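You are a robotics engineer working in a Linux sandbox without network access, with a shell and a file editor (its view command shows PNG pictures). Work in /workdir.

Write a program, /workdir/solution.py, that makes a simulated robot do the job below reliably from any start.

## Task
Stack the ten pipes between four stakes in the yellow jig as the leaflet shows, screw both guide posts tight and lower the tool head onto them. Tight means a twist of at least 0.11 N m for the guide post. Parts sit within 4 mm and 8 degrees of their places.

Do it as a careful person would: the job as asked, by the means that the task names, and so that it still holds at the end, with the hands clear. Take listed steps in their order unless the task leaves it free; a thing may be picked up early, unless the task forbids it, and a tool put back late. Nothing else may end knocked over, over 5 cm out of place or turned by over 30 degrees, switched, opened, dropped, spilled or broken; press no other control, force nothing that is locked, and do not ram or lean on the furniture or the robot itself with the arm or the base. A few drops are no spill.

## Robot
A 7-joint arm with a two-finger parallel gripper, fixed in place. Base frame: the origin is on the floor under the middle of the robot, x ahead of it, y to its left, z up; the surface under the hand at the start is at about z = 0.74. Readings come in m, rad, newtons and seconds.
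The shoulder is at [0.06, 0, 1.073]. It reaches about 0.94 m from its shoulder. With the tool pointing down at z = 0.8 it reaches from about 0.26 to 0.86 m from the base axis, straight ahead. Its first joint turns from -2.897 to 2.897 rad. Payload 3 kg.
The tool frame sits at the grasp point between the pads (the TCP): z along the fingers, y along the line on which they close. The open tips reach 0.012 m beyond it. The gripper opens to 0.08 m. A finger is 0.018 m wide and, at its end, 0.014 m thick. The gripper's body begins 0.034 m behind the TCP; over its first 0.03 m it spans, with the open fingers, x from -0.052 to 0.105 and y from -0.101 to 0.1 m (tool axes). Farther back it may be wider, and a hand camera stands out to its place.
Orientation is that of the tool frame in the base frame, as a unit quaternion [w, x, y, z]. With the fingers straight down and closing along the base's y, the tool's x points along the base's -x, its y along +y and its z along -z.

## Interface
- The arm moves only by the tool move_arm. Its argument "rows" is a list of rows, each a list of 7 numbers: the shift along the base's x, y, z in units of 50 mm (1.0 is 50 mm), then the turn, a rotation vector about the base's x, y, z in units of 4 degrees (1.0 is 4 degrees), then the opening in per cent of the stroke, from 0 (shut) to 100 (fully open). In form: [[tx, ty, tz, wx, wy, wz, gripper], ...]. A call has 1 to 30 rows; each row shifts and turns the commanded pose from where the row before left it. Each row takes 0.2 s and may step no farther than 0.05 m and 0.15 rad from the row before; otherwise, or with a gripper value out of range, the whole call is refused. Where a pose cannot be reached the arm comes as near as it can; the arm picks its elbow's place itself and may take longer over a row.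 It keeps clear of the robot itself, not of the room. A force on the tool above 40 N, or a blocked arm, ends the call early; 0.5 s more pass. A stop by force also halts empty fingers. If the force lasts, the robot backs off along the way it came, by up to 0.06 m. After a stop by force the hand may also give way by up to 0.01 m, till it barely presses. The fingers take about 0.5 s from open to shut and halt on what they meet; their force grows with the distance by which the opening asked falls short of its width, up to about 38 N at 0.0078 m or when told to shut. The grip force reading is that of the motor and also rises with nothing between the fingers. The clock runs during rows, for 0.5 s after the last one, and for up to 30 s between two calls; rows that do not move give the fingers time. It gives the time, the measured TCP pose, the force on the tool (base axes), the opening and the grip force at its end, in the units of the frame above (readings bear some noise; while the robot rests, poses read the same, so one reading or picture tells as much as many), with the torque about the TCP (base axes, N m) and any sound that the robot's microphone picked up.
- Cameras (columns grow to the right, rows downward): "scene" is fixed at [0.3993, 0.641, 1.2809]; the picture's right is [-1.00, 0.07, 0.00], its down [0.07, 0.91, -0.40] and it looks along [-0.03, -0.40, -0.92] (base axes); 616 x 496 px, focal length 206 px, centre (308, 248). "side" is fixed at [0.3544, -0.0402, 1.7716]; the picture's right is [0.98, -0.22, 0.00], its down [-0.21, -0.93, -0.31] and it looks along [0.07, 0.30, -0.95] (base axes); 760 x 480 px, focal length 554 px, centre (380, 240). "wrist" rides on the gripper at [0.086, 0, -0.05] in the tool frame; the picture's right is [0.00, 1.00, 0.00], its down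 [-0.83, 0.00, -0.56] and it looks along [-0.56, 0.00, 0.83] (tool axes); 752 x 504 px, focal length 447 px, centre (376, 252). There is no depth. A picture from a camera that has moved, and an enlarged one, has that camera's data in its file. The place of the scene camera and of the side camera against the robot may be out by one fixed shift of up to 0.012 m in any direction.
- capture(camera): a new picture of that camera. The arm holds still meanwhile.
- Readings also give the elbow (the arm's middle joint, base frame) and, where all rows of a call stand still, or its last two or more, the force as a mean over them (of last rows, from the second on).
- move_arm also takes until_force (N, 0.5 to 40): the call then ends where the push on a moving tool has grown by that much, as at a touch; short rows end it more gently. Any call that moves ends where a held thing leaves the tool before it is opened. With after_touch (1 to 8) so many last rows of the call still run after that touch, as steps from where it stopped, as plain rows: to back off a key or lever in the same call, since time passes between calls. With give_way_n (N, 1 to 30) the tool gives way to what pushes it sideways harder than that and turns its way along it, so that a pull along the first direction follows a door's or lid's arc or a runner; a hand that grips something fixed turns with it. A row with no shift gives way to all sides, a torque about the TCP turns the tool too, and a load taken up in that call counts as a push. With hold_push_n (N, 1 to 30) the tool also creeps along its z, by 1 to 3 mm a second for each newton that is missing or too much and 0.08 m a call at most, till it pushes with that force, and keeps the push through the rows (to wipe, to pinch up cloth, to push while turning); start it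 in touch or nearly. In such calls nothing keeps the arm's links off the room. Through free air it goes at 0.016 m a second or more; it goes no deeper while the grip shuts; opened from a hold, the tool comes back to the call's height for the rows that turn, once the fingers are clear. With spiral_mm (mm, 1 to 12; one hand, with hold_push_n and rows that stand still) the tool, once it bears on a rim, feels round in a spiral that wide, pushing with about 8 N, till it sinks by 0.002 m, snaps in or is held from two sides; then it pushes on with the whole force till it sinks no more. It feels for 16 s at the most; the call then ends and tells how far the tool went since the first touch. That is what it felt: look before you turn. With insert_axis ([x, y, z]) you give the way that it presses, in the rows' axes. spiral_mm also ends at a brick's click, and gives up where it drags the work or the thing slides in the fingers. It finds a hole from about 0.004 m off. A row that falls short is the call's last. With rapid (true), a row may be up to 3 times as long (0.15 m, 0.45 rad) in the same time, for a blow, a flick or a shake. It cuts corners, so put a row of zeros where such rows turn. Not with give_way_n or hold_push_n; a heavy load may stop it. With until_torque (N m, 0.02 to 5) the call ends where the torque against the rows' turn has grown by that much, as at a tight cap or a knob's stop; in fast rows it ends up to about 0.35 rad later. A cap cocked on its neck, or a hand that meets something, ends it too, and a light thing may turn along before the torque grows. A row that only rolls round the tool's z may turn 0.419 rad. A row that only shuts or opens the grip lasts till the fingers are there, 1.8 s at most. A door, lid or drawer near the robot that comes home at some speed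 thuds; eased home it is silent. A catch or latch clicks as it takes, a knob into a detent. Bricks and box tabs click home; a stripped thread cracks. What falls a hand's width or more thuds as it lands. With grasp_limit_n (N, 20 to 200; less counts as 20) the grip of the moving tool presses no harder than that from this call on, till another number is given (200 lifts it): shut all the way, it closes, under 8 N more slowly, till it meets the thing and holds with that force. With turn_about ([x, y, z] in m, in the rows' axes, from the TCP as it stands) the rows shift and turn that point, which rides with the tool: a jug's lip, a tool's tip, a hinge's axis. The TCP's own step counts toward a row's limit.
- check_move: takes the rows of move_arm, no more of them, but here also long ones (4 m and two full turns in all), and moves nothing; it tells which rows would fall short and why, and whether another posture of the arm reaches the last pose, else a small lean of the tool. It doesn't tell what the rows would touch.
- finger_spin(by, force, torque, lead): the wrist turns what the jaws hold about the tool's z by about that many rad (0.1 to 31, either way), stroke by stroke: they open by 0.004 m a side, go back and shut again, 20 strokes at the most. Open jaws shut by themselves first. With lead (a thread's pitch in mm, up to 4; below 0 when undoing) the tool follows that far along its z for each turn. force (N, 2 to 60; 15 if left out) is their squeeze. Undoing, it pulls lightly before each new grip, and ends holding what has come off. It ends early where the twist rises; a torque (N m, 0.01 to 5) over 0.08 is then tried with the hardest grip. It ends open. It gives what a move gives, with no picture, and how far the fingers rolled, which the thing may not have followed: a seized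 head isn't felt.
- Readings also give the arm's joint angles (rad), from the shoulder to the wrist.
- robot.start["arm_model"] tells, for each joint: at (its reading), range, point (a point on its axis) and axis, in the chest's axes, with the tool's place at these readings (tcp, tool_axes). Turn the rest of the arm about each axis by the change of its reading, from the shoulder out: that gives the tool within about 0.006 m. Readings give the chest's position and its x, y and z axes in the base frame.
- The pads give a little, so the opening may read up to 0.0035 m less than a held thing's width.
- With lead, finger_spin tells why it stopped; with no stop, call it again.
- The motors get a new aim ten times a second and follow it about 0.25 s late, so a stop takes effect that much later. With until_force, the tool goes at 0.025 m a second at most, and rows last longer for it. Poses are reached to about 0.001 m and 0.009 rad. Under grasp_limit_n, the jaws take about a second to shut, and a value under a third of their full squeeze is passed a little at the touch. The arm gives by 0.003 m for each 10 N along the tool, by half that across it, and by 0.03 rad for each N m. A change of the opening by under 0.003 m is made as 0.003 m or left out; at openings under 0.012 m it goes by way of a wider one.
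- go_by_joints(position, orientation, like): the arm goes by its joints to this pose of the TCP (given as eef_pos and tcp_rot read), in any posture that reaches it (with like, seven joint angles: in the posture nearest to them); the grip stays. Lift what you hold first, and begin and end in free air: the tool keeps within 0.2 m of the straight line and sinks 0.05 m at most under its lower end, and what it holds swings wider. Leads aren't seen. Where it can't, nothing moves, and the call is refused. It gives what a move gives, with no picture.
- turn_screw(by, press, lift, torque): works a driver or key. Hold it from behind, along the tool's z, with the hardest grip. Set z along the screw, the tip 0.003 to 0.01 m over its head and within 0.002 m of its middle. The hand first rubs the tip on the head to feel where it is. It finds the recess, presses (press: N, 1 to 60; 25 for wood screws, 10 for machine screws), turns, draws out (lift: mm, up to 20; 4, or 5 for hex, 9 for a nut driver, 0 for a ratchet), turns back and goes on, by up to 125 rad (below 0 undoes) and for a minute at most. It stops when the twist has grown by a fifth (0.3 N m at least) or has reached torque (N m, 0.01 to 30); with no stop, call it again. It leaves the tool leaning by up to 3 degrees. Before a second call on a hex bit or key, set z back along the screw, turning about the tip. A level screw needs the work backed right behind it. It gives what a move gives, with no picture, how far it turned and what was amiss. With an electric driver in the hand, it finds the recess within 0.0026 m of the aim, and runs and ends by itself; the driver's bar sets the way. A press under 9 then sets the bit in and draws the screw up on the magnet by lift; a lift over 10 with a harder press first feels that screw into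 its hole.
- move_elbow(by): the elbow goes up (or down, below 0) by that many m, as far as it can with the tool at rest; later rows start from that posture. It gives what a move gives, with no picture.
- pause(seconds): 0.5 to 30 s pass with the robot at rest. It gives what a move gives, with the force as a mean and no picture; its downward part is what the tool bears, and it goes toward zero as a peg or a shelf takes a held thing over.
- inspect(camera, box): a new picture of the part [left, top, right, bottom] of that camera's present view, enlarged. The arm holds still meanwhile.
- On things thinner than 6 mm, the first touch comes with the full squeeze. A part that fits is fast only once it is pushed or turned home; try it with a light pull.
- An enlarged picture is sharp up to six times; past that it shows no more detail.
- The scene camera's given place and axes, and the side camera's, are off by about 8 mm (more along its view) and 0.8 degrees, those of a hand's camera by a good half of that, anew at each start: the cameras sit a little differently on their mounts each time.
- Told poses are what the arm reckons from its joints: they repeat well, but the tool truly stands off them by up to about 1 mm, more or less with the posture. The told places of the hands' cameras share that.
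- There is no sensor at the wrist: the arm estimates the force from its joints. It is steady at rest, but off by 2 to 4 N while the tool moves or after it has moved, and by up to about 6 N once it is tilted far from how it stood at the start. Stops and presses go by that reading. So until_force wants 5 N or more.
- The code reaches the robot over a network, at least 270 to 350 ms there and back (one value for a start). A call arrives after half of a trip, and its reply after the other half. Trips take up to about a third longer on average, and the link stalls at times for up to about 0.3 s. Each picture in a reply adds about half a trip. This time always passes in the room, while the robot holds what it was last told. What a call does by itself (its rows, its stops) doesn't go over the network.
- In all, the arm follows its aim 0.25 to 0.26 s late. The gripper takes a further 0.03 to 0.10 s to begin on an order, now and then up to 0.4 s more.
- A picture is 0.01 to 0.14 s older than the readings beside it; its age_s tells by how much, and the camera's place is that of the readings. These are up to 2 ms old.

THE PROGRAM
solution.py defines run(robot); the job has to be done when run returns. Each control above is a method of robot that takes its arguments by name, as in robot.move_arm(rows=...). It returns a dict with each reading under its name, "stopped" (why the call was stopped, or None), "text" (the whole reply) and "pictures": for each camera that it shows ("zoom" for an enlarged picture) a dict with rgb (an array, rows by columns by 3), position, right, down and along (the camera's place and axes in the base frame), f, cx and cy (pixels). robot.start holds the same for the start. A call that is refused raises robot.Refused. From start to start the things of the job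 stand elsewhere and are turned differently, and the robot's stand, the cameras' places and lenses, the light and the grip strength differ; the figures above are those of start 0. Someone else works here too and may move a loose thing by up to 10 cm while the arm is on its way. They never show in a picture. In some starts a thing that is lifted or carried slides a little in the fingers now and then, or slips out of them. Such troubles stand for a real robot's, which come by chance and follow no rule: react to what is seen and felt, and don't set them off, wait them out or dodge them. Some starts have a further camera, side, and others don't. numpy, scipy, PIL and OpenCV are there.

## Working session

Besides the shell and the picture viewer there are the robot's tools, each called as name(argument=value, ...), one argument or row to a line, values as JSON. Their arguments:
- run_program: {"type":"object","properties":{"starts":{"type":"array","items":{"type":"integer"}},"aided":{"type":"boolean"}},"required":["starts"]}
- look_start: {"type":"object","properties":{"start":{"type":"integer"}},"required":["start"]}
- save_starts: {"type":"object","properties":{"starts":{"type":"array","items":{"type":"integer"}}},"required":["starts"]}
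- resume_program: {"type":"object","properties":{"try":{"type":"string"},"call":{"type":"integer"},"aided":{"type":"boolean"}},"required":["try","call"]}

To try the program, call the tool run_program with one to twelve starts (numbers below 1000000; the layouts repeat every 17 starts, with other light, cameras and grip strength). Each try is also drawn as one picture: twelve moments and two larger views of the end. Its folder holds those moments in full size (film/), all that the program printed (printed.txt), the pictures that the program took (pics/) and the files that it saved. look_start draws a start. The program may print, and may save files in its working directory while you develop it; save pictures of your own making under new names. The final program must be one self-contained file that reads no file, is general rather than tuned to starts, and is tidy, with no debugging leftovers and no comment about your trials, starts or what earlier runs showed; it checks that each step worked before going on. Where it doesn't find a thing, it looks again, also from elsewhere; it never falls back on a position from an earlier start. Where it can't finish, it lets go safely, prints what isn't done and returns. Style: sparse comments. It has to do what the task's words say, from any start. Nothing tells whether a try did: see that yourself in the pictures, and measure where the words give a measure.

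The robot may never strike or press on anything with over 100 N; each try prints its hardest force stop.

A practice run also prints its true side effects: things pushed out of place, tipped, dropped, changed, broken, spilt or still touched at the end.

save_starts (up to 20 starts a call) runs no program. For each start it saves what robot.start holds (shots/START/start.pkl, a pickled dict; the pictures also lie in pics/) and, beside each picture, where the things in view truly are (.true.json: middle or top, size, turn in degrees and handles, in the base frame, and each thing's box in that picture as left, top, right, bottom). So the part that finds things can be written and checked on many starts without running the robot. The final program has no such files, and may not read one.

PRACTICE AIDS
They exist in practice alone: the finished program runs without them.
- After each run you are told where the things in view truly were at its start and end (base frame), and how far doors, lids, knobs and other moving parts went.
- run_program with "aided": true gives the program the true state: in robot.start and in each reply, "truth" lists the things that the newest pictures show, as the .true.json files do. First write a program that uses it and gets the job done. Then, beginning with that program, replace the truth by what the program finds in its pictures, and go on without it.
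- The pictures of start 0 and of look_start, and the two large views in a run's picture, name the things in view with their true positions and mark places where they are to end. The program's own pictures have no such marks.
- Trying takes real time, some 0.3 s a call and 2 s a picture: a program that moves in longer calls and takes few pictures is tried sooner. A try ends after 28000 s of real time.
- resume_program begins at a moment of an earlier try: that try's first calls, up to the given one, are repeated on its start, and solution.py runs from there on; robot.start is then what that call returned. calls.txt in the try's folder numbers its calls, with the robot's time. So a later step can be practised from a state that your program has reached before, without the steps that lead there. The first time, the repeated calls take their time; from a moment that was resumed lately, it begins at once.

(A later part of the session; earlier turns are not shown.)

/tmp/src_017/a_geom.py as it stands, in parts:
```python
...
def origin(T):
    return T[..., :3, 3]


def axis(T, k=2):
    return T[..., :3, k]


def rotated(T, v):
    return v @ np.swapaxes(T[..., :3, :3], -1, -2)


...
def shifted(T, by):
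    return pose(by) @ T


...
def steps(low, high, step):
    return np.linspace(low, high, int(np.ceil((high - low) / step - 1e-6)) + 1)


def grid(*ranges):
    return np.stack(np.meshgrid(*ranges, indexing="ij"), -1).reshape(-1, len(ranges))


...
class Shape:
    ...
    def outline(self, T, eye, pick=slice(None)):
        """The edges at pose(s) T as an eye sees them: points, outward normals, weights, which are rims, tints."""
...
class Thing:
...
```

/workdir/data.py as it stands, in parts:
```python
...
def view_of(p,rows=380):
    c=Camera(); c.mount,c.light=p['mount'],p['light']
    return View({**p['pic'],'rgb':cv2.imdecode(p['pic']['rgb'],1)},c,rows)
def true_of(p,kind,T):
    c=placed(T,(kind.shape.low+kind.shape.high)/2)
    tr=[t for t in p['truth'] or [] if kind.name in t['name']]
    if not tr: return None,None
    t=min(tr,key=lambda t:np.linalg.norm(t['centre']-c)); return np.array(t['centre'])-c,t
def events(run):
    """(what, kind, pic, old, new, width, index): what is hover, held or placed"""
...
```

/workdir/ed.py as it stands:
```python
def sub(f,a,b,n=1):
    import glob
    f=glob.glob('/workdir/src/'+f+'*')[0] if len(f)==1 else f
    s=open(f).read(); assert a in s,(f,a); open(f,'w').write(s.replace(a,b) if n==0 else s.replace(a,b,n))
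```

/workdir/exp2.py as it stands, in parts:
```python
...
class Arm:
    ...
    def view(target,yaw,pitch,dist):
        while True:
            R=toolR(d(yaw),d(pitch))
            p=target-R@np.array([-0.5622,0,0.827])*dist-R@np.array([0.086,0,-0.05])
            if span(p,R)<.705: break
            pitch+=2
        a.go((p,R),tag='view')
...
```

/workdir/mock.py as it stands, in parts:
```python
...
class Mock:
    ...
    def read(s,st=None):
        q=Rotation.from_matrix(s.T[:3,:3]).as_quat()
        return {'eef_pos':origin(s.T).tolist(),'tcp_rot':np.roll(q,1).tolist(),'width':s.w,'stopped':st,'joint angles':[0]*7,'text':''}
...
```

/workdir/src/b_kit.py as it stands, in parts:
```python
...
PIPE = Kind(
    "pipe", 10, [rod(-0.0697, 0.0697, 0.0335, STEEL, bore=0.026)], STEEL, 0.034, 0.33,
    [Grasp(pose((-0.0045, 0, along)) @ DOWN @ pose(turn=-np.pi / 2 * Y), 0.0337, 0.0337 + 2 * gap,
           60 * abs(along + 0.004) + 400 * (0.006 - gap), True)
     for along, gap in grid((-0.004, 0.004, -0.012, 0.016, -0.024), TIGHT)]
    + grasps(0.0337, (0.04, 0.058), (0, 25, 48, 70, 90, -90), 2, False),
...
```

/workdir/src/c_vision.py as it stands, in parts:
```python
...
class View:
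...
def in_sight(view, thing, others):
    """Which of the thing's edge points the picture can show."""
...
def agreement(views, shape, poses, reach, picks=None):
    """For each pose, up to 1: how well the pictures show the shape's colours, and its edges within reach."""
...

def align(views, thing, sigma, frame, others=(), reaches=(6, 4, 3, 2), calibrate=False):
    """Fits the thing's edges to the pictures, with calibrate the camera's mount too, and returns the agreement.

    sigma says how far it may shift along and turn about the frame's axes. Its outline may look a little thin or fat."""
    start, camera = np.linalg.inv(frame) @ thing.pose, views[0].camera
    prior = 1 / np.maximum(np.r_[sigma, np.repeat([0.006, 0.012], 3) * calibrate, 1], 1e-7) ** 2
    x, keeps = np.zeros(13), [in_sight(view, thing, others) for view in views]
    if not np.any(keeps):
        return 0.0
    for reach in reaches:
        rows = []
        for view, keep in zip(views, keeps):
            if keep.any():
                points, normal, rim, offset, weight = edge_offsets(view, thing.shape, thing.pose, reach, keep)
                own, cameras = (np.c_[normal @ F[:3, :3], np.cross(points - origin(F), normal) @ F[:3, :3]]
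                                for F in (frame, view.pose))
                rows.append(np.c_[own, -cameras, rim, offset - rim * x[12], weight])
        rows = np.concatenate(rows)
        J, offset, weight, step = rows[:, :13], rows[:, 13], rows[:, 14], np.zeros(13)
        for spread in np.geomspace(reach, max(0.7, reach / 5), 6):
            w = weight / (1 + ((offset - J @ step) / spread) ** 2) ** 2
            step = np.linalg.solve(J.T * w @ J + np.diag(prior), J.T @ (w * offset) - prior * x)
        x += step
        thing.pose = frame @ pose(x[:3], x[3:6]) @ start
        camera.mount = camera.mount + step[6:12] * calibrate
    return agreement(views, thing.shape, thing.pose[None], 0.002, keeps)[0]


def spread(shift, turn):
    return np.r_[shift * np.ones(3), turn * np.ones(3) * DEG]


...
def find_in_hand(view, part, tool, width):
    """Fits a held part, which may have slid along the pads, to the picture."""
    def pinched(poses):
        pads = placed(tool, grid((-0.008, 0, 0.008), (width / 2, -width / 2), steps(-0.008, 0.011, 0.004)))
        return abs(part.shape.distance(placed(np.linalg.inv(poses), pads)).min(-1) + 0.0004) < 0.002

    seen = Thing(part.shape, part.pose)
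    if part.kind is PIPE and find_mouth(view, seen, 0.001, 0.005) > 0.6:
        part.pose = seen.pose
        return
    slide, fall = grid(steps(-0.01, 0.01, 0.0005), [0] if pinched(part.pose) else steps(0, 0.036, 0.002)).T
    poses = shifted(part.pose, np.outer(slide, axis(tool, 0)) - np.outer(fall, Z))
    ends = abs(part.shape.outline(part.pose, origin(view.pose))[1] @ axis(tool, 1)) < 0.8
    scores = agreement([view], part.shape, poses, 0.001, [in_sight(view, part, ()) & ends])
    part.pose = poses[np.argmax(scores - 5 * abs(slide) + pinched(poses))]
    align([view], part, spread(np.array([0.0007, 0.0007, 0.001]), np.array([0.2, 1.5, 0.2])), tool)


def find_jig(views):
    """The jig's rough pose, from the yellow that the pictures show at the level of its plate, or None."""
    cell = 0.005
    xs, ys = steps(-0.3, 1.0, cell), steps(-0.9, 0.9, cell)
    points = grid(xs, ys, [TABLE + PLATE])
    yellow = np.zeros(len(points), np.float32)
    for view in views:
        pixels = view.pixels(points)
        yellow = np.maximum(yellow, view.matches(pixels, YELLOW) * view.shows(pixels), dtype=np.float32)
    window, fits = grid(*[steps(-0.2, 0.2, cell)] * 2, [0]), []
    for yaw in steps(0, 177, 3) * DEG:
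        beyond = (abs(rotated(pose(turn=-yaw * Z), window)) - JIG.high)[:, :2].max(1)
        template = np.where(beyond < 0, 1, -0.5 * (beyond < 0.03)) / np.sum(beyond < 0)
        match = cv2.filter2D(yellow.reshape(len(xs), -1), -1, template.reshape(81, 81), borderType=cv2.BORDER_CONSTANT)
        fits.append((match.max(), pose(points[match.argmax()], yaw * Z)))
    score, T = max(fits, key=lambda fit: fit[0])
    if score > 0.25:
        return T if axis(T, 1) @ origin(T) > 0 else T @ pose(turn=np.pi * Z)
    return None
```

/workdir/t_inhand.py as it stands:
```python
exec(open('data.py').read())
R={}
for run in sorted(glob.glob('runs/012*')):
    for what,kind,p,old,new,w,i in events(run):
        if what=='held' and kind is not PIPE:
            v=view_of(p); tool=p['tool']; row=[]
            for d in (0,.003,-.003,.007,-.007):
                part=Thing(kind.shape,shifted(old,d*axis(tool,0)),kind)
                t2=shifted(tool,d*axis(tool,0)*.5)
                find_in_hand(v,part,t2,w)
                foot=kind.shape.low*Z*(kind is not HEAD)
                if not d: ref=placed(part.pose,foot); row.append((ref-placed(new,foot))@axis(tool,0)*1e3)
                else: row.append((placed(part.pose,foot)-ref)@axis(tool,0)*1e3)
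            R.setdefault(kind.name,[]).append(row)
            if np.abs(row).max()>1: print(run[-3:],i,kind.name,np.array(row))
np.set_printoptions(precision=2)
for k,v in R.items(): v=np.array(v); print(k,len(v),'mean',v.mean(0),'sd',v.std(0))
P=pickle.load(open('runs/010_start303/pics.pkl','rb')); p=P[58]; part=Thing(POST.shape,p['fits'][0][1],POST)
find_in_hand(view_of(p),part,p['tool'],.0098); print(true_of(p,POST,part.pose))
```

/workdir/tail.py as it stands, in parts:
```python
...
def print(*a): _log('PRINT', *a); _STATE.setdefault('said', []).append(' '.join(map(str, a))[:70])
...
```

```bash
cd /workdir; python - <<'EOF'
from ed import sub
# in-hand scan
sub('c','''    slide, fall = grid(steps(-0.01, 0.01, 0.0005), [0] if pinched(part.pose) else steps(0, 0.036, 0.002)).T
    poses = shifted(part.pose, np.outer(slide, axis(tool, 0)) - np.outer(fall, Z))
    ends = abs(part.shape.outline(part.pose, origin(view.pose))[1] @ axis(tool, 1)) < 0.8
    scores = agreement([view], part.shape, poses, 0.001, [in_sight(view, part, ()) & ends])
    part.pose = poses[np.argmax(scores - 5 * abs(slide) + pinched(poses))]
    align([view], part, spread(np.array([0.0007, 0.0007, 0.001]), np.array([0.2, 1.5, 0.2])), tool)
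''','''    slides = grid(steps(-0.01, 0.01, 0.0005), [0], steps(0, 0.04, 0.001))
    poses, far = shifted(part.pose, rotated(tool, slides)), np.linalg.norm(slides, axis=1)
    ends = abs(part.shape.outline(part.pose, origin(view.pose))[1] @ axis(tool, 1)) < 0.8
    scores = agreement([view], part.shape, poses, 0.001, [in_sight(view, part, ()) & ends])
    best = np.argmax(scores - 4 * far + pinched(poses))
    part.pose, leeway = poses[best], 0.006 if far[best] > 0.0025 else 0.0007
    align([view], part, spread(np.array([leeway, 0.0007, leeway]), np.array([0.2, 1.5, 0.2])), tool, blur=0.3)
''')
sub('c','''reaches=(6, 4, 3, 2), calibrate=False):''','''reaches=(6, 4, 3, 2), calibrate=False, blur=1.0):''')
sub('c','''Its outline may look a little thin or fat."""''','''Its outline may look thin or fat by blur."""''')
sub('c','''* calibrate, 1], 1e-7)''','''* calibrate, blur], 1e-7)''')
EOF
cat > t_held.py <<'EOF'
exec(open('data.py').read())
R={}
for run in sorted(r for a in sys.argv[1:] for r in glob.glob('runs/'+a+'*')):
    for what,kind,p,old,new,w,i in events(run):
        if what=='held' and kind is not PIPE:
            v=view_of(p); tool=p['tool']; part=Thing(kind.shape,old,kind)
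            find_in_hand(v,part,tool,w)
            e,t=true_of(p,kind,part.pose)
            if e is None or np.linalg.norm(e)>.04: continue
            e0=true_of(p,kind,old)[0]
            row=np.array([-e@axis(tool,0),-e@axis(tool,2),-e0@axis(tool,0),-e0@axis(tool,2)])*1e3
            R.setdefault(kind.name,[]).append(row)
            if np.abs(row).max()>3: print(run[-4:],i,kind.name,w,row)
for k,v in R.items():
    v=np.array(v); v=v[abs(v).max(1)<4]; print(k,len(v),'mean',v.mean(0).round(2).tolist(),'sd',v.std(0).round(2).tolist())
EOF
time python t_held.py 012 017 014
```

```text
t304 21 stake 0.0113 [-5.7  9.5 -0.4  1.1]
t305 12 stake 0.0113 [-9.  11.7 -1.2  0.7]
t305 15 stake 0.0113 [-6.3  9.  -1.1  1.2]
t305 18 stake 0.0113 [-6.5  9.8 -1.2  2.1]
t305 21 stake 0.0113 [-9.3 13.7 -1.1  1.2]
t306 54 guide post 0.0157 [-3.1  1.9 -1.4  0.5]
t306 64 tool head 0.0602 [-2.8  3.4 -1.3  2.7]
t307 30 stake 0.0115 [-7.9 13.1 -0.6  0.6]
t307 33 stake 0.0115 [-2.4  4.2 -1.   1.4]
t309 12 stake 0.0114 [-8.3 10.5 -1.3  0.5]
t309 15 stake 0.0114 [-8.  11.1 -0.9  0.6]
t309 18 stake 0.0114 [-6.5  8.5 -2.2  2.2]
t309 21 stake 0.0114 [-3.1  4.6 -0.4  1.9]
t310 12 stake 0.0113 [-6.4 10.2  0.   1.3]
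t310 15 stake 0.0113 [-9.9 14.5 -0.8  1. ]
t310 18 stake 0.0113 [-9.8 14.5 -1.1  1.4]
t310 21 stake 0.0113 [-8.9 12.9 -1.2  1.3]
t311 12 stake 0.0115 [-6.7 10.7  0.1 -0.1]
t311 15 stake 0.0115 [-1.1  3.   0.2  1. ]
t311 18 stake 0.0115 [-3.5  5.1  0.2  1.6]
t312 12 stake 0.0114 [-3.3  5.3 -1.1  0.3]
t312 15 stake 0.0114 [-8.  10.8 -0.8  0.1]
t312 18 stake 0.0114 [-9.4 13.5 -1.9  1.3]
t312 54 guide post 0.0156 [-3.1  3.3 -0.3  1. ]
t313 12 stake 0.0113 [-1.8  4.   0.2  0.5]
t313 15 stake 0.0113 [-1.7  4.2 -0.3  0.5]
t313 18 stake 0.0113 [-1.7  4.   0.2  0.9]
t313 21 stake 0.0113 [-0.9  3.6  0.2  1. ]
t314 27 stake 0.0114 [-1.4  4.1 -0.3 -0. ]
t315 15 stake 0.0112 [-7.  10.3  0.   0.7]
t315 18 stake 0.0112 [-8.7 12.  -0.4  1.3]
t315 21 stake 0.0112 [-1.7  3.5 -0.7  1.5]
1001 12 stake 0.0114 [-2.3  3.  -1.4  0.9]
1001 15 stake 0.0114 [-7.9 10.8 -1.1  1.1]
1001 25 stake 0.0113 [ 0.   3.1 -0.7 -1.1]
1002 12 stake 0.0116 [-4.8  6.1 -1.2  1.8]
1002 15 stake 0.0116 [-3.2  3.7 -1.6  0.8]
1003 12 stake 0.0113 [-5.4  9.3 -0.4  1.2]
1003 19 stake 0.0113 [-1.5  3.9  0.4  0.8]
1003 22 stake 0.0113 [-3.7  6.9 -0.4  2.4]
1003 25 stake 0.0113 [-9.5 14.1 -0.7  2.6]
1004 31 stake 0.0115 [-3.3  5.5 -0.5  2. ]
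1004 34 stake 0.0115 [-2.5  4.7 -1.1  1.9]
1004 81 tool head 0.0605 [-10.4  14.   -0.6   2.3]
2005 18 stake 0.0113 [-2.   3.9 -0.   1.2]
2005 21 stake 0.0113 [-2.3  3.9 -0.8  1.1]
2007 21 stake 0.0116 [-2.4  5.1 -0.7  2. ]
2008 12 stake 0.0117 [-1.9  3.1  0.   0.1]
2008 15 stake 0.0117 [-3.3  5.  -0.8  0.8]
2008 18 stake 0.0117 [-3.6  4.7 -1.1  0.9]
3009 21 stake 0.0114 [-1.7  3.   0.2  0.7]
3010 12 stake 0.0115 [-7.8 11.6 -0.5  0.8]
3010 15 stake 0.0115 [-3.6  5.2 -1.3  1.3]
3010 18 stake 0.0115 [-9.4 13.8 -0.8  0.9]
3010 21 stake 0.0115 [-8.5 13.5 -1.4  1.2]
4011 12 stake 0.0115 [-5.4  8.8 -0.8  1. ]
4011 15 stake 0.0115 [-8.  10.9 -0.6  0. ]
4011 18 stake 0.0115 [-9.5 14.2 -0.1  1.4]
4012 19 stake 0.0114 [-1.6  4.2 -0.2  2.1]
t319 30 stake 0.0113 [-1.2  4.6  0.1  1.4]
t319 36 stake 0.0113 [-0.9  3.  -1.1  1. ]
t319 72 guide post 0.0155 [-2.2  3.5  0.4  0.2]
t321 21 stake 0.0113 [-7.6 12.3 -0.9  2.5]
t321 24 stake 0.0113 [-11.2  16.7  -2.5   2. ]
t321 27 stake 0.0113 [-9.9 14.4 -1.8  1.5]
t321 30 stake 0.0113 [-10.9  17.1  -1.3   1.6]
t323 25 stake 0.0112 [  0.3 -21.2   0.6 -21.2]
t323 26 stake 0.0112 [  5.9 -17.5   0.5 -19.5]
t323 57 stake 0.0112 [-9.5 23.7 -7.6 11.2]
t325 21 stake 0.0114 [-1.1  3.   0.4  1.9]
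t325 66 guide post 0.0152 [3.6 1.6 3.6 1.6]
t326 12 stake 0.0114 [-5.   7.2 -1.3  1.3]
t326 15 stake 0.0114 [-11.2  13.7  -2.3   1.6]
t326 18 stake 0.0114 [-11.6  14.7  -2.2   1.8]
t326 21 stake 0.0114 [-11.3  14.6  -2.4   1.4]
t326 64 tool head 0.0601 [-2.   3.3 -0.8  1.6]
t327 12 stake 0.0115 [-1.9  4.3  0.4 -0.3]
t327 15 stake 0.0115 [-1.1  3.4  1.2  0.5]
t328 21 stake 0.0116 [-1.8  3.8 -1.1  1.3]
t329 15 stake 0.0115 [-2.5  4.8 -0.9  1.9]
t329 18 stake 0.0115 [-1.9  3.8 -1.3  2.4]
t329 21 stake 0.0115 [-3.   3.5 -2.1  2.4]
t330 18 stake 0.0113 [-4.5  6.5 -0.5  1.8]
t330 21 stake 0.0113 [-7.6 12.2 -1.8  1.9]
stake 86 mean [-0.89, 1.89, -0.44, 0.91] sd [0.91, 1.17, 0.66, 0.75]
guide post 35 mean [-0.96, 1.29, -0.23, 0.5] sd [1.3, 1.07, 0.98, 0.95]
tool head 29 mean [-1.06, 2.22, -0.23, 1.47] sd [0.83, 0.62, 0.66, 0.5]
real	0m17.246s
user	0m15.025s
sys	0m1.955s
```

```bash
cd /workdir; cat > t_map.py <<'EOF'
exec(open('data.py').read())
np.set_printoptions(precision=0,linewidth=220)
for run,pic in (('runs/017_start323',25),('runs/017_start326',18)):
    for what,kind,p,old,new,w,i in events(run):
        if i==pic:
            view=view_of(p); tool=p['tool']; part=Thing(kind.shape,old,kind)
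            slides = grid(steps(-0.01, 0.01, 0.001), [0], steps(0, 0.03, 0.003))
            poses=shifted(old,rotated(tool,slides))
            ends = abs(part.shape.outline(part.pose, origin(view.pose))[1] @ axis(tool, 1)) < 0.8
            keep=in_sight(view, part, ()); print(keep.sum(),(keep&ends).sum())
            for k in (keep&ends,):
                print((agreement([view], part.shape, poses, 0.001, [k]).reshape(21,-1).T*100).astype(int))
EOF
python t_map.py
```

```text
23 7
[[4 3 4 3 3 2 3 3 4 4 4 3 3 3 3 3 4 3 2 2 3]
 [4 4 3 2 3 3 4 4 3 3 3 4 4 3 4 3 3 3 3 5 6]
 [3 4 3 4 4 4 3 3 3 4 4 3 4 3 3 3 4 5 6 4 1]
 [3 3 4 3 3 3 3 4 4 4 4 3 3 2 4 5 6 4 1 0 0]
 [4 3 2 3 4 4 3 4 4 3 4 3 4 5 6 4 1 0 0 0 0]
 [3 3 4 4 3 4 4 2 4 3 4 5 5 4 1 0 0 0 0 0 0]
 [4 4 4 4 4 2 3 3 4 5 5 4 1 0 0 0 0 0 0 0 0]
 [4 4 3 3 3 3 4 4 6 3 1 0 0 0 0 0 0 0 0 0 0]
 [3 3 4 4 5 5 5 3 1 0 0 0 0 0 0 0 0 0 0 0 0]
 [4 4 5 5 5 3 1 0 0 0 0 0 0 0 0 0 0 0 0 0 0]
 [4 5 5 3 1 0 0 0 0 0 0 0 0 0 0 0 0 0 0 0 0]]
21 7
[[ 6  8  6  5  5  6  5  6 11 27 33 25  2  0  0  0  0  0  0  0  0]
 [ 5  5  6  4  6  7 14 34 34 17  0  0  0  0  0  0  0  0  0  0  0]
 [ 5  5  6  9 21 36 32  4  0  0  0  0  0  0  0  0  0  0  0  0  0]
 [ 7 11 33 38 25  2  0  0  0  0  0  0  0  0  0  0  0  0  0  0  0]
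 [38 38 14  0  0  0  0  0  0  0  0  0  0  0  0  0  0  0  0  0  0]
 [ 4  0  0  0  0  0  0  0  0  0  0  0  0  0  0  0  0  0  0  0  0]
 [ 0  0  0  0  0  0  0  0  0  0  0  0  0  0  0  0  0  0  0  0  0]
 [ 0  0  0  0  0  0  0  0  0  0  0  0  0  0  0  0  0  0  0  0  0]
 [ 0  0  0  0  0  0  0  0  0  0  0  0  0  0  0  0  0  0  0  0  0]
 [ 0  0  0  0  0  0  0  0  0  0  0  0  0  0  0  0  0  0  0  0  0]
 [ 0  0  0  0  0  0  0  0  0  0  0  0  0  0  0  0  0  0  0  0  0]]
```

```bash
cd /workdir; python - <<'EOF'
from ed import sub
sub('c','0.006 if far[best]','0.03 if far[best]')
sub('c','np.array([0.2, 1.5, 0.2])), tool, blur=0.3)','np.array([0.2, 1.5, 0.2])), tool, blur=0.05)')
EOF
time python t_held.py 012 017 | cut -c1-70 | awk 'NR%3==0 || /mean/'
```

```text
t305 21 stake 0.0113 [-2.2  3.8 -1.1  1.2]
t307 30 stake 0.0115 [-3.1  6.2 -0.6  0.6]
t310 12 stake 0.0113 [-5.3  8.9  0.   1.3]
t310 21 stake 0.0113 [-19.9  28.1  -1.2   1.3]
t312 15 stake 0.0114 [-2.9  4.  -0.8  0.1]
t315 21 stake 0.0112 [-1.7  3.5 -0.7  1.5]
t321 24 stake 0.0113 [-4.7  7.2 -2.5  2. ]
t323 25 stake 0.0112 [  0.4 -21.2   0.6 -21.2]
t325 21 stake 0.0114 [-1.1  3.   0.4  1.9]
t326 18 stake 0.0114 [-2.4  3.1 -2.2  1.8]
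t327 12 stake 0.0115 [ 3.  -2.3  0.4 -0.3]
t330 21 stake 0.0113 [-14.1  21.7  -1.8   1.9]
stake 75 mean [-0.44, 1.41, -0.5, 0.96] sd [1.2, 1.35, 0.71, 0.76]
guide post 24 mean [-0.31, 0.66, -0.02, 0.68] sd [1.36, 1.1, 1.0, 0.77
tool head 22 mean [-0.99, 2.11, -0.22, 1.37] sd [0.89, 0.75, 0.57, 0.5
real	0m11.506s
user	0m10.282s
sys	0m1.288s
```

```bash
cd /workdir; cp /tmp/src_017/c_vision.py /tmp/c_old.py; python - <<'EOF'
from ed import sub
sub('c','''reaches=(6, 4, 3, 2), calibrate=False, blur=1.0):''','''reaches=(6, 4, 3, 2), calibrate=False):''')
sub('c','''Its outline may look thin or fat by blur."""''','''Its outline may look a bit thin or fat."""''')
sub('c','''* calibrate, blur], 1e-7)''','''* calibrate, 1], 1e-7)''')
s=open('src/c_vision.py').read()
a=s.index('    slides = grid(steps(-0.01'); b=s.index('def find_jig')
s=s[:a]+'''    slide, fall = grid(steps(-0.01, 0.01, 0.0005), steps(0, 0.04, 0.001)).T
    poses = shifted(part.pose, np.outer(slide, axis(tool, 0)) - np.outer(fall, Z))
    ends = abs(part.shape.outline(part.pose, origin(view.pose))[1] @ axis(tool, 1)) < 0.8
    scores = agreement([view], part.shape, poses, 0.001, [in_sight(view, part, ()) & ends])
    # One picture can hardly tell a fall from a slide away from the camera; the likelier of the two is taken.
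    unlikely = np.where(fall > 0, 0.09 + fall + 30 * abs(slide), 12 * abs(slide))
    part.pose = poses[np.argmax(scores - unlikely + pinched(poses))]
    align([view], part, spread(np.array([0.0007, 0.0007, 0.001]), np.array([0.2, 1.5, 0.2])), tool)


'''+s[b:]
open('src/c_vision.py','w').write(s)
EOF
time python t_held.py 012 013 014 017 | cut -c1-90; python t_inhand.py | tail -5
```

```text
t323 25 stake 0.0112 [  0.8 -21.1   0.6 -21.2]
t323 26 stake 0.0112 [  0.6 -19.4   0.5 -19.5]
t323 57 stake 0.0112 [-7.5 20.3 -7.6 11.2]
t325 66 guide post 0.0152 [3.6 1.6 3.6 1.6]
stake 153 mean [-0.47, 1.21, -0.58, 1.02] sd [0.86, 0.72, 0.73, 0.74]
guide post 38 mean [-0.51, 0.57, -0.22, 0.53] sd [1.2, 0.82, 0.96, 0.93]
tool head 34 mean [-0.63, 1.79, -0.19, 1.52] sd [0.82, 0.43, 0.66, 0.49]
315 54 guide post [ 0.   0.  -0.3  5.8 -0.3]
stake 48 mean [ 0.06  0.01 -0.17  0.09 -4.79] sd [0.41 0.04 0.8  0.65 3.47]
guide post 24 mean [-0.08  0.   -0.08  2.65 -0.08] sd [0.13 0.02 0.11 3.78 0.11]
tool head 12 mean [-0.16 -0.   -0.45  0.09 -3.21] sd [0.49 0.   0.55 0.29 3.48]
(array([-0.  , -0.01, -0.03]), {'name': 'guide post', 'centre': [0.46, 0.469, 0.863], 'size': [0.024, 0.024, 0.199], 'yaw': 11.0, 'tilt': 7, 'foot_top_z': [0.762, 0.963]})
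real	0m10.977s
user	0m10.008s
sys	0m1.256s
```

```bash
cd /workdir && ls && wc -l src/*.py && cat src/a_geom.py src/b_kit.py
```

```text
build.py
cal.pkl
cal003.npy
colstat.py
data.py
dev.py
dimfit.py
drops.py
dump.py
ed.py
exp2.py
exp_full.py
exp_tq.py
lib0.py
lib1.py
m1.py
m2.py
m3.py
m4.py
meas.py
mock.py
offs.py
par.sh
pics
rep.py
runs
sheet.py
shots
show.py
solution.py
src
start0
t1.py
t2.py
t3.py
t_cal.py
t_col.py
t_dims.py
t_hand.py
t_head.py
t_held.py
t_inhand.py
t_lost.py
t_map.py
t_mask.py
t_mouth.py
t_plan.py
t_search.py
t_true.py
t_width.py
tail.py
v
  191 src/a_geom.py
  113 src/b_kit.py
  286 src/c_vision.py
  143 src/d_arm.py
  205 src/e_plan.py
  403 src/f_job.py
 1341 total
"""Builds the pipe stack in the yellow jig: stakes, pipes 4-3-2-1, guide posts, tool head."""
import re
from collections import Counter, namedtuple
from contextlib import suppress
from functools import lru_cache

import cv2
import numpy as np
from scipy.sparse.csgraph import dijkstra
from scipy.spatial.transform import Rotation

X, Y, Z = np.eye(3)
DEG = np.pi / 180
TABLE = 0.74
SHOULDER = np.array([0.06, 0, 1.073])


class Trouble(Exception):
    """The job can't be finished."""


class Upset(Exception):
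    """A step went wrong; the bench has to be looked over before going on."""


# ---------------------------------------------------------------- geometry

def unit(v):
    return v / np.maximum(np.linalg.norm(v, axis=-1, keepdims=True), 1e-9)


def dot(a, b):
    return np.einsum("...i,...i", a, b)


def angle(a, b):
    return np.arccos(np.clip(dot(unit(a), unit(b)), -1, 1))


def pose(shift=(0, 0, 0), turn=(0, 0, 0)):
    """4x4 poses from shifts and rotation vectors, one or many."""
    shift, turn = np.broadcast_arrays(np.asarray(shift, float), np.asarray(turn, float))
    T = np.zeros(shift.shape[:-1] + (4, 4))
    T[..., :3, :3] = Rotation.from_rotvec(turn.reshape(-1, 3).copy()).as_matrix().reshape(shift.shape + (3,))
    T[..., :3, 3], T[..., 3, 3] = shift, 1
    return T


def origin(T):
    return T[..., :3, 3]


def axis(T, k=2):
    return T[..., :3, k]


def rotated(T, v):
    return v @ np.swapaxes(T[..., :3, :3], -1, -2)


def placed(T, points):
    return rotated(T, points) + (origin(T)[..., None, :] if T.ndim > 2 else origin(T))


def shifted(T, by):
    return pose(by) @ T


def turned(T, by, about=None):
    about = origin(T) if about is None else about
    return pose(about, by) @ pose(-about) @ T


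def swing(a, b):
    """The shortest rotation vector that takes direction a to b."""
    return unit(np.cross(a, b) + 1e-7 * X) * angle(a, b)[..., None]


def turn_between(A, B):
    return Rotation.from_matrix(B[:3, :3] @ A[:3, :3].T).as_rotvec()


def steps(low, high, step):
    return np.linspace(low, high, int(np.ceil((high - low) / step - 1e-6)) + 1)


def grid(*ranges):
    return np.stack(np.meshgrid(*ranges, indexing="ij"), -1).reshape(-1, len(ranges))


# ---------------------------------------------------------------- shapes

PLAIN, YELLOW, BLUE, STEEL, BLACK, RED = range(6)
Solid = namedtuple("Solid", "centre half radius tint bore drawn")


def box(centre, size, tint=PLAIN, drawn=True):
    return Solid(np.array(centre, float), np.array(size) / 2, 0, tint, 0, drawn)


def rod(low, high, width, tint=PLAIN, at=(0, 0), bore=0, drawn=True):
    half = np.array([width, width, high - low]) / 2
    return Solid(np.array([*at, (low + high) / 2]), half, width / 2, tint, bore / 2, drawn)


def edge_samples(solid, spacing):
    """Rows of point, tangent, the two faces' normals, outline radius and tint."""
    def along(half):
        count = max(2, round(2 * half / spacing))
        return (2 * (np.arange(count) + 0.5) / count - 1) * half

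    def row(point, tangent, first, second, radius=0):
        return [*(solid.centre + point), *tangent, *first, *second, radius, solid.tint]

    half, rows = solid.half, []
    if solid.radius:
        rows += [row(z * Z, side * Z, 0 * Z, 0 * Z, solid.radius) for side in (1, -1) for z in along(half[2])]
        for a in np.arange(20) * np.pi / 10:
            out = np.cos(a) * X + np.sin(a) * Y
            for cap in (Z, -Z):
                rows.append(row(solid.radius * out + half * cap, np.cross(Z, out), cap, out))
                if solid.bore:
                    rows.append(row(solid.bore * out + half * cap, np.cross(Z, out), cap, cap))
    else:
        for run, first, second in ((X, Y, Z), (Y, Z, X), (Z, X, Y)):
            for a, b in grid((1, -1), (1, -1)):
                corner = half * (a * first + b * second)
                rows += [row(corner + s * run, run, a * first, b * second) for s in along(half @ run)]
    return rows


class Shape:
    """A rigid thing made of boxes and of rods along its z."""

    def __init__(self, solids, spacing=0.005):
        self.solids = solids
        self.centres = np.array([s.centre for s in solids])
        self.halves = np.array([s.half for s in solids])
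        self.radii = np.array([s.radius for s in solids])
        self.low, self.high = (self.centres - self.halves).min(0), (self.centres + self.halves).max(0)
        rows = np.array([r for s in solids if s.drawn for r in edge_samples(s, spacing)]).reshape(-1, 14)
        lifted = rows[:, :3] + rows[:, 12:13] * Y + 2e-4 * (rows[:, 6:9] + rows[:, 9:12])
        self.edges = rows[self.distance(lifted) > -1e-4]

    def distance(self, points):
        q = abs(points[..., None, :] - self.centres) - self.halves
        a, b, up = q[..., 0] + self.radii, q[..., 1] + self.radii, q[..., 2]
        side = np.hypot(np.maximum(a, 0), np.maximum(b, 0)) + np.minimum(np.maximum(a, b), 0) - self.radii
        return (np.hypot(np.maximum(side, 0), np.maximum(up, 0)) + np.minimum(np.maximum(side, up), 0)).min(-1)

    def surface(self, spacing):
        """Points spread over the faces."""
        points = []
        for s in self.solids:
            block = grid(*(steps(-h, h, spacing) for h in s.half))
            block = block[(abs(block) > s.half - 1e-6).any(1)]
            if s.radius:
                block[:, :2] *= s.radius / np.maximum(np.hypot(block[:, 0], block[:, 1]), s.radius)[:, None]
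            points.append(block + s.centre)
        points = np.concatenate(points)
        return points[self.distance(points) > -1e-3]

    def outline(self, T, eye, pick=slice(None)):
        """The edges at pose(s) T as an eye sees them: points, outward normals, weights, which are rims, tints."""
        rows = self.edges[pick]
        point, tangent, first, second, radius = rows[:, :3], rows[:, 3:6], rows[:, 6:9], rows[:, 9:12], rows[:, 12]
        sight = dot(np.swapaxes(T[..., :3, :3], -1, -2), (eye - origin(T))[..., None, :])[..., None, :] - point
        across = np.cross(tangent, sight)
        gap = np.maximum(np.sqrt(dot(across, across)), 0.02)
        normal = across * (np.where(dot(across, first + second) < 0, -1, 1) / gap)[..., None]
        front, back = dot(sight, first) > 0, dot(sight, second) > 0
        weight = (front | back | (radius > 0)) * gap / np.sqrt(dot(sight, sight))
        point = point + normal * (radius * (1 + (radius / gap) ** 2 / 2))[..., None]
        return placed(T, point), rotated(T, normal), weight, (front ^ back) | (radius > 0), rows[:, 13].astype(int)


class Thing:
    def __init__(self, shape, T, kind=None):
        self.shape, self.pose, self.kind = shape, T, kind

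    def reaches_into(self, low, high):
        middle = placed(self.pose, (self.shape.low + self.shape.high) / 2)
        half = abs(self.pose[:3, :3]) @ (self.shape.high - self.shape.low) / 2
        return (middle - half < high).all() and (middle + half > low).all()

    def distance(self, points, cap=0.03):
        local = placed(np.linalg.inv(self.pose), points)
        near = ((local > self.shape.low - cap) & (local < self.shape.high + cap)).all(-1)
        gap = np.full(near.shape, cap)
        gap[near] = np.minimum(self.shape.distance(local[near]), cap)
        return gap
# ---------------------------------------------------------------- the hand

DOWN = pose(turn=np.pi * Y)
SIDES = (1, -1)
HAND_BODY = Shape([
    box((0, 0, -0.045), (0.042, 0.202, 0.022)),
    box((0, 0, -0.076), (0.064, 0.202, 0.048)),
    box((-0.04, 0, -0.075), (0.024, 0.036, 0.05)),
    box((0.068, 0, -0.068), (0.074, 0.05, 0.054)),
    rod(-0.2, -0.1, 0.1)], 0.1).surface(0.01)


@lru_cache(None)
def hand_points(opening):
    """Points on the hand in the tool frame, and the extra room that each of them wants."""
    fingers = Shape([box((0, side * (opening / 2 + thick / 2), z), (wide, thick, 0.024)) for side in SIDES
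                     for wide, thick, z in ((0.018, 0.014, 0), (0.021, 0.026, -0.024))], 0.1).surface(0.006)
    return np.r_[fingers, HAND_BODY], np.repeat([0, 0.003], [len(fingers), len(HAND_BODY)])


def backed(T, by):
    return T @ pose(-np.multiply.outer(by, Z))


# ---------------------------------------------------------------- the kit

Grasp = namedtuple("Grasp", "pose width opening cost exact")


def grasps(width, alongs, pitches, cost=0.0, exact=True, gaps=(0.006,)):
    """Tool poses in a part's frame, closing along its y. Only exact ones show the part well enough to seat it."""
    made = []
    for along, pitch, depth, gap in grid(alongs, np.array(pitches) * DEG, (0, 0.004, 0.007, 0.01), gaps):
        corner = 0.012 * abs(np.sin(pitch)) + 0.009 * abs(np.cos(pitch))
        if depth == 0 or (width < 0.04 and abs(pitch) > 40 * DEG and depth < corner - 0.0043):
            T = pose((-depth * np.sign(pitch), 0, along)) @ DOWN @ pose(turn=-pitch * Y)
            made.append(Grasp(T, width, width + 2 * gap, cost + 80 * depth + 400 * (gaps[0] - gap), exact))
    return made


def directions(step, lowest):
    """Poses whose z axes cover the sky down to that far from the zenith."""
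    return pose(turn=[tilt * (np.cos(a) * X + np.sin(a) * Y) for tilt in steps(0, lowest * DEG, step * DEG)
                      for a in steps(0, 2 * np.pi, step * DEG / (np.sin(tilt) + 1e-3))[1:]])


class Kind:
    """A sort of part: how it looks, how it can lie and how it can be held."""

    def __init__(self, name, count, solids, tint, girth, sure, holds, guesses, twins, lying, slide=0.004):
        self.name, self.count, self.shape, self.tint, self.girth = name, count, Shape(solids), tint, girth
        self.sure, self.guesses, self.twins, self.lying, self.slide = sure, guesses, twins, lying, slide
        self.round = len(twins) > 2
        self.long_axis = 2 if self.round else 1
        self.wobble = np.array([5, 5, 0 if self.round else 5])
        self.reach = min(girth / 4, 0.006)
        self.skin = self.shape.surface(0.008)
        self.core = np.outer(np.linspace(self.shape.low[2], self.shape.high[2], 12)[1:-1], Z)
        self.grasps = [g for g in holds if self.shape.distance(
            placed(backed(g.pose, steps(0, 0.03, 0.01)), hand_points(g.opening)[0])).min() > 0.0015]


SPINS = pose(turn=np.outer(np.r_[steps(-165, 180, 15), 7, -7, 22, -22, 26, -26], DEG * Z))
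EITHER_END = np.r_[SPINS, pose(turn=np.pi * X) @ SPINS]
TOP_DOWN, TIGHT = (0, 6, 12, 18, 25, 32), (0.006, 0.003)


def flat(height):
    return [pose(height * Z, np.pi / 2 * Y)]


STAKE = Kind(
    "stake", 4, [rod(-0.0357, 0.0357, 0.0118, BLUE), rod(-0.0375, 0.0375, 0.008, BLUE, drawn=False)], BLUE, 0.012, 0.33,
    grasps(0.012, [0.0235], TOP_DOWN)
    + grasps(0.012, (0.028, 0.02, 0.012, 0.004), (42, 48, 55), 0.5, gaps=TIGHT)
    + grasps(0.012, (0, 0.012, 0.022, 0.031), (90, 70, -70, -90), 0.5, False, TIGHT),
    directions(12, 90), EITHER_END, flat(0.006), slide=0.02)
PIPE = Kind(
    "pipe", 10, [rod(-0.0697, 0.0697, 0.0335, STEEL, bore=0.026)], STEEL, 0.034, 0.33,
    [Grasp(pose((-0.0045, 0, along)) @ DOWN @ pose(turn=-np.pi / 2 * Y), 0.0337, 0.0337 + 2 * gap,
           60 * abs(along + 0.004) + 400 * (0.006 - gap), True)
     for along, gap in grid((-0.004, 0.004, -0.012, 0.016, -0.024), TIGHT)]
    + grasps(0.0337, (0.04, 0.058), (0, 25, 48, 70, 90, -90), 2, False),
    directions(12, 90), EITHER_END, flat(0.017), slide=0.035)
POST = Kind(
    "guide post", 2, [rod(-0.1285, -0.1175, 0.01), rod(-0.1175, 0.0393, 0.0158), rod(-0.014, 0.014, 0.0236, BLACK),
                      rod(0.0393, 0.067, 0.01), rod(0.067, 0.0705, 0.005, drawn=False)], BLACK, 0.024, 0.3,
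    grasps(0.016, [0.0395], TOP_DOWN)
    + grasps(0.024, [0], (55, 60, 66, 73), 0.5, gaps=TIGHT)
    + grasps(0.016, [0.036], (42, 50), 3, gaps=TIGHT)
    + grasps(0.024, [0], (90, -70, -90), 0.8, False, TIGHT)
    + grasps(0.016, (-0.03, -0.045, -0.06), (90, 72, -72, -90), 0.5, False, TIGHT),
    directions(5, 115), SPINS, flat(0.012))
HEAD_RESTS = [pose(height * Z, turn * DEG * Y) for height, turn in ((0.065, 0), (0.024, 90), (0.022, 180))]
HEAD_ANGLES = grid(steps(9, 180, 9), steps(-45, 45, 15), steps(30, 360, 30))
HEAD = Kind(
    "tool head", 1, [box((0, 0, 0), (0.0443, 0.0587, 0.0424), RED), box((0, 0, -0.026), (0.0178, 0.226, 0.0074)),
                     box((0, 0, -0.0328), (0.05, 0.056, 0.004)), box((0, 0, -0.05), (0.041, 0.04, 0.03), BLACK),
                     *(rod(-0.0294, -0.0164, 0.024, at=(0, side * 0.124), bore=0.0113) for side in SIDES)],
    RED, 0.055, 0.38, grasps(0.06, [0.006], steps(-140, 140, 10), gaps=(0.01,)),
    pose(turn=Rotation.from_euler("ZXY", HEAD_ANGLES * DEG).as_rotvec()),
    pose(turn=[0 * Z, np.pi * Z]), HEAD_RESTS)
KINDS = PIPE, STAKE, HEAD, POST

# The jig's frame: x along its plate, y away from the robot, z = 0 on top of the plate.
PLATE = 0.01
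JIG = Shape([box((0, 0, -PLATE / 2), (0.2995, 0.1497, PLATE), YELLOW),
             *(rod(0, 0.0217, 0.03, at=(side * 0.124, 0), bore=0.01) for side in SIDES),
             *(rod(0, 0.0217, 0.024, YELLOW, at=at, bore=0.012) for at in grid((0.083, -0.083), (0.045, -0.045))),
             *(box((0, side * 0.045, 0.013), (0.14, 0.02, 0.026), drawn=False) for side in SIDES)], 0.008)
SOCKET = Shape([box((0, 0, 0.002), (0.04, 0.065, 0.004), drawn=False), rod(0, 0.0245, 0.024)])
CRADLE = Shape([box((side * 0.045, 0, high / 2), (wide, long, high)) for side in SIDES
                for wide, long, high in ((0.026, 0.064, 0.005), (0.021, 0.034, 0.024))], 0.1)
```

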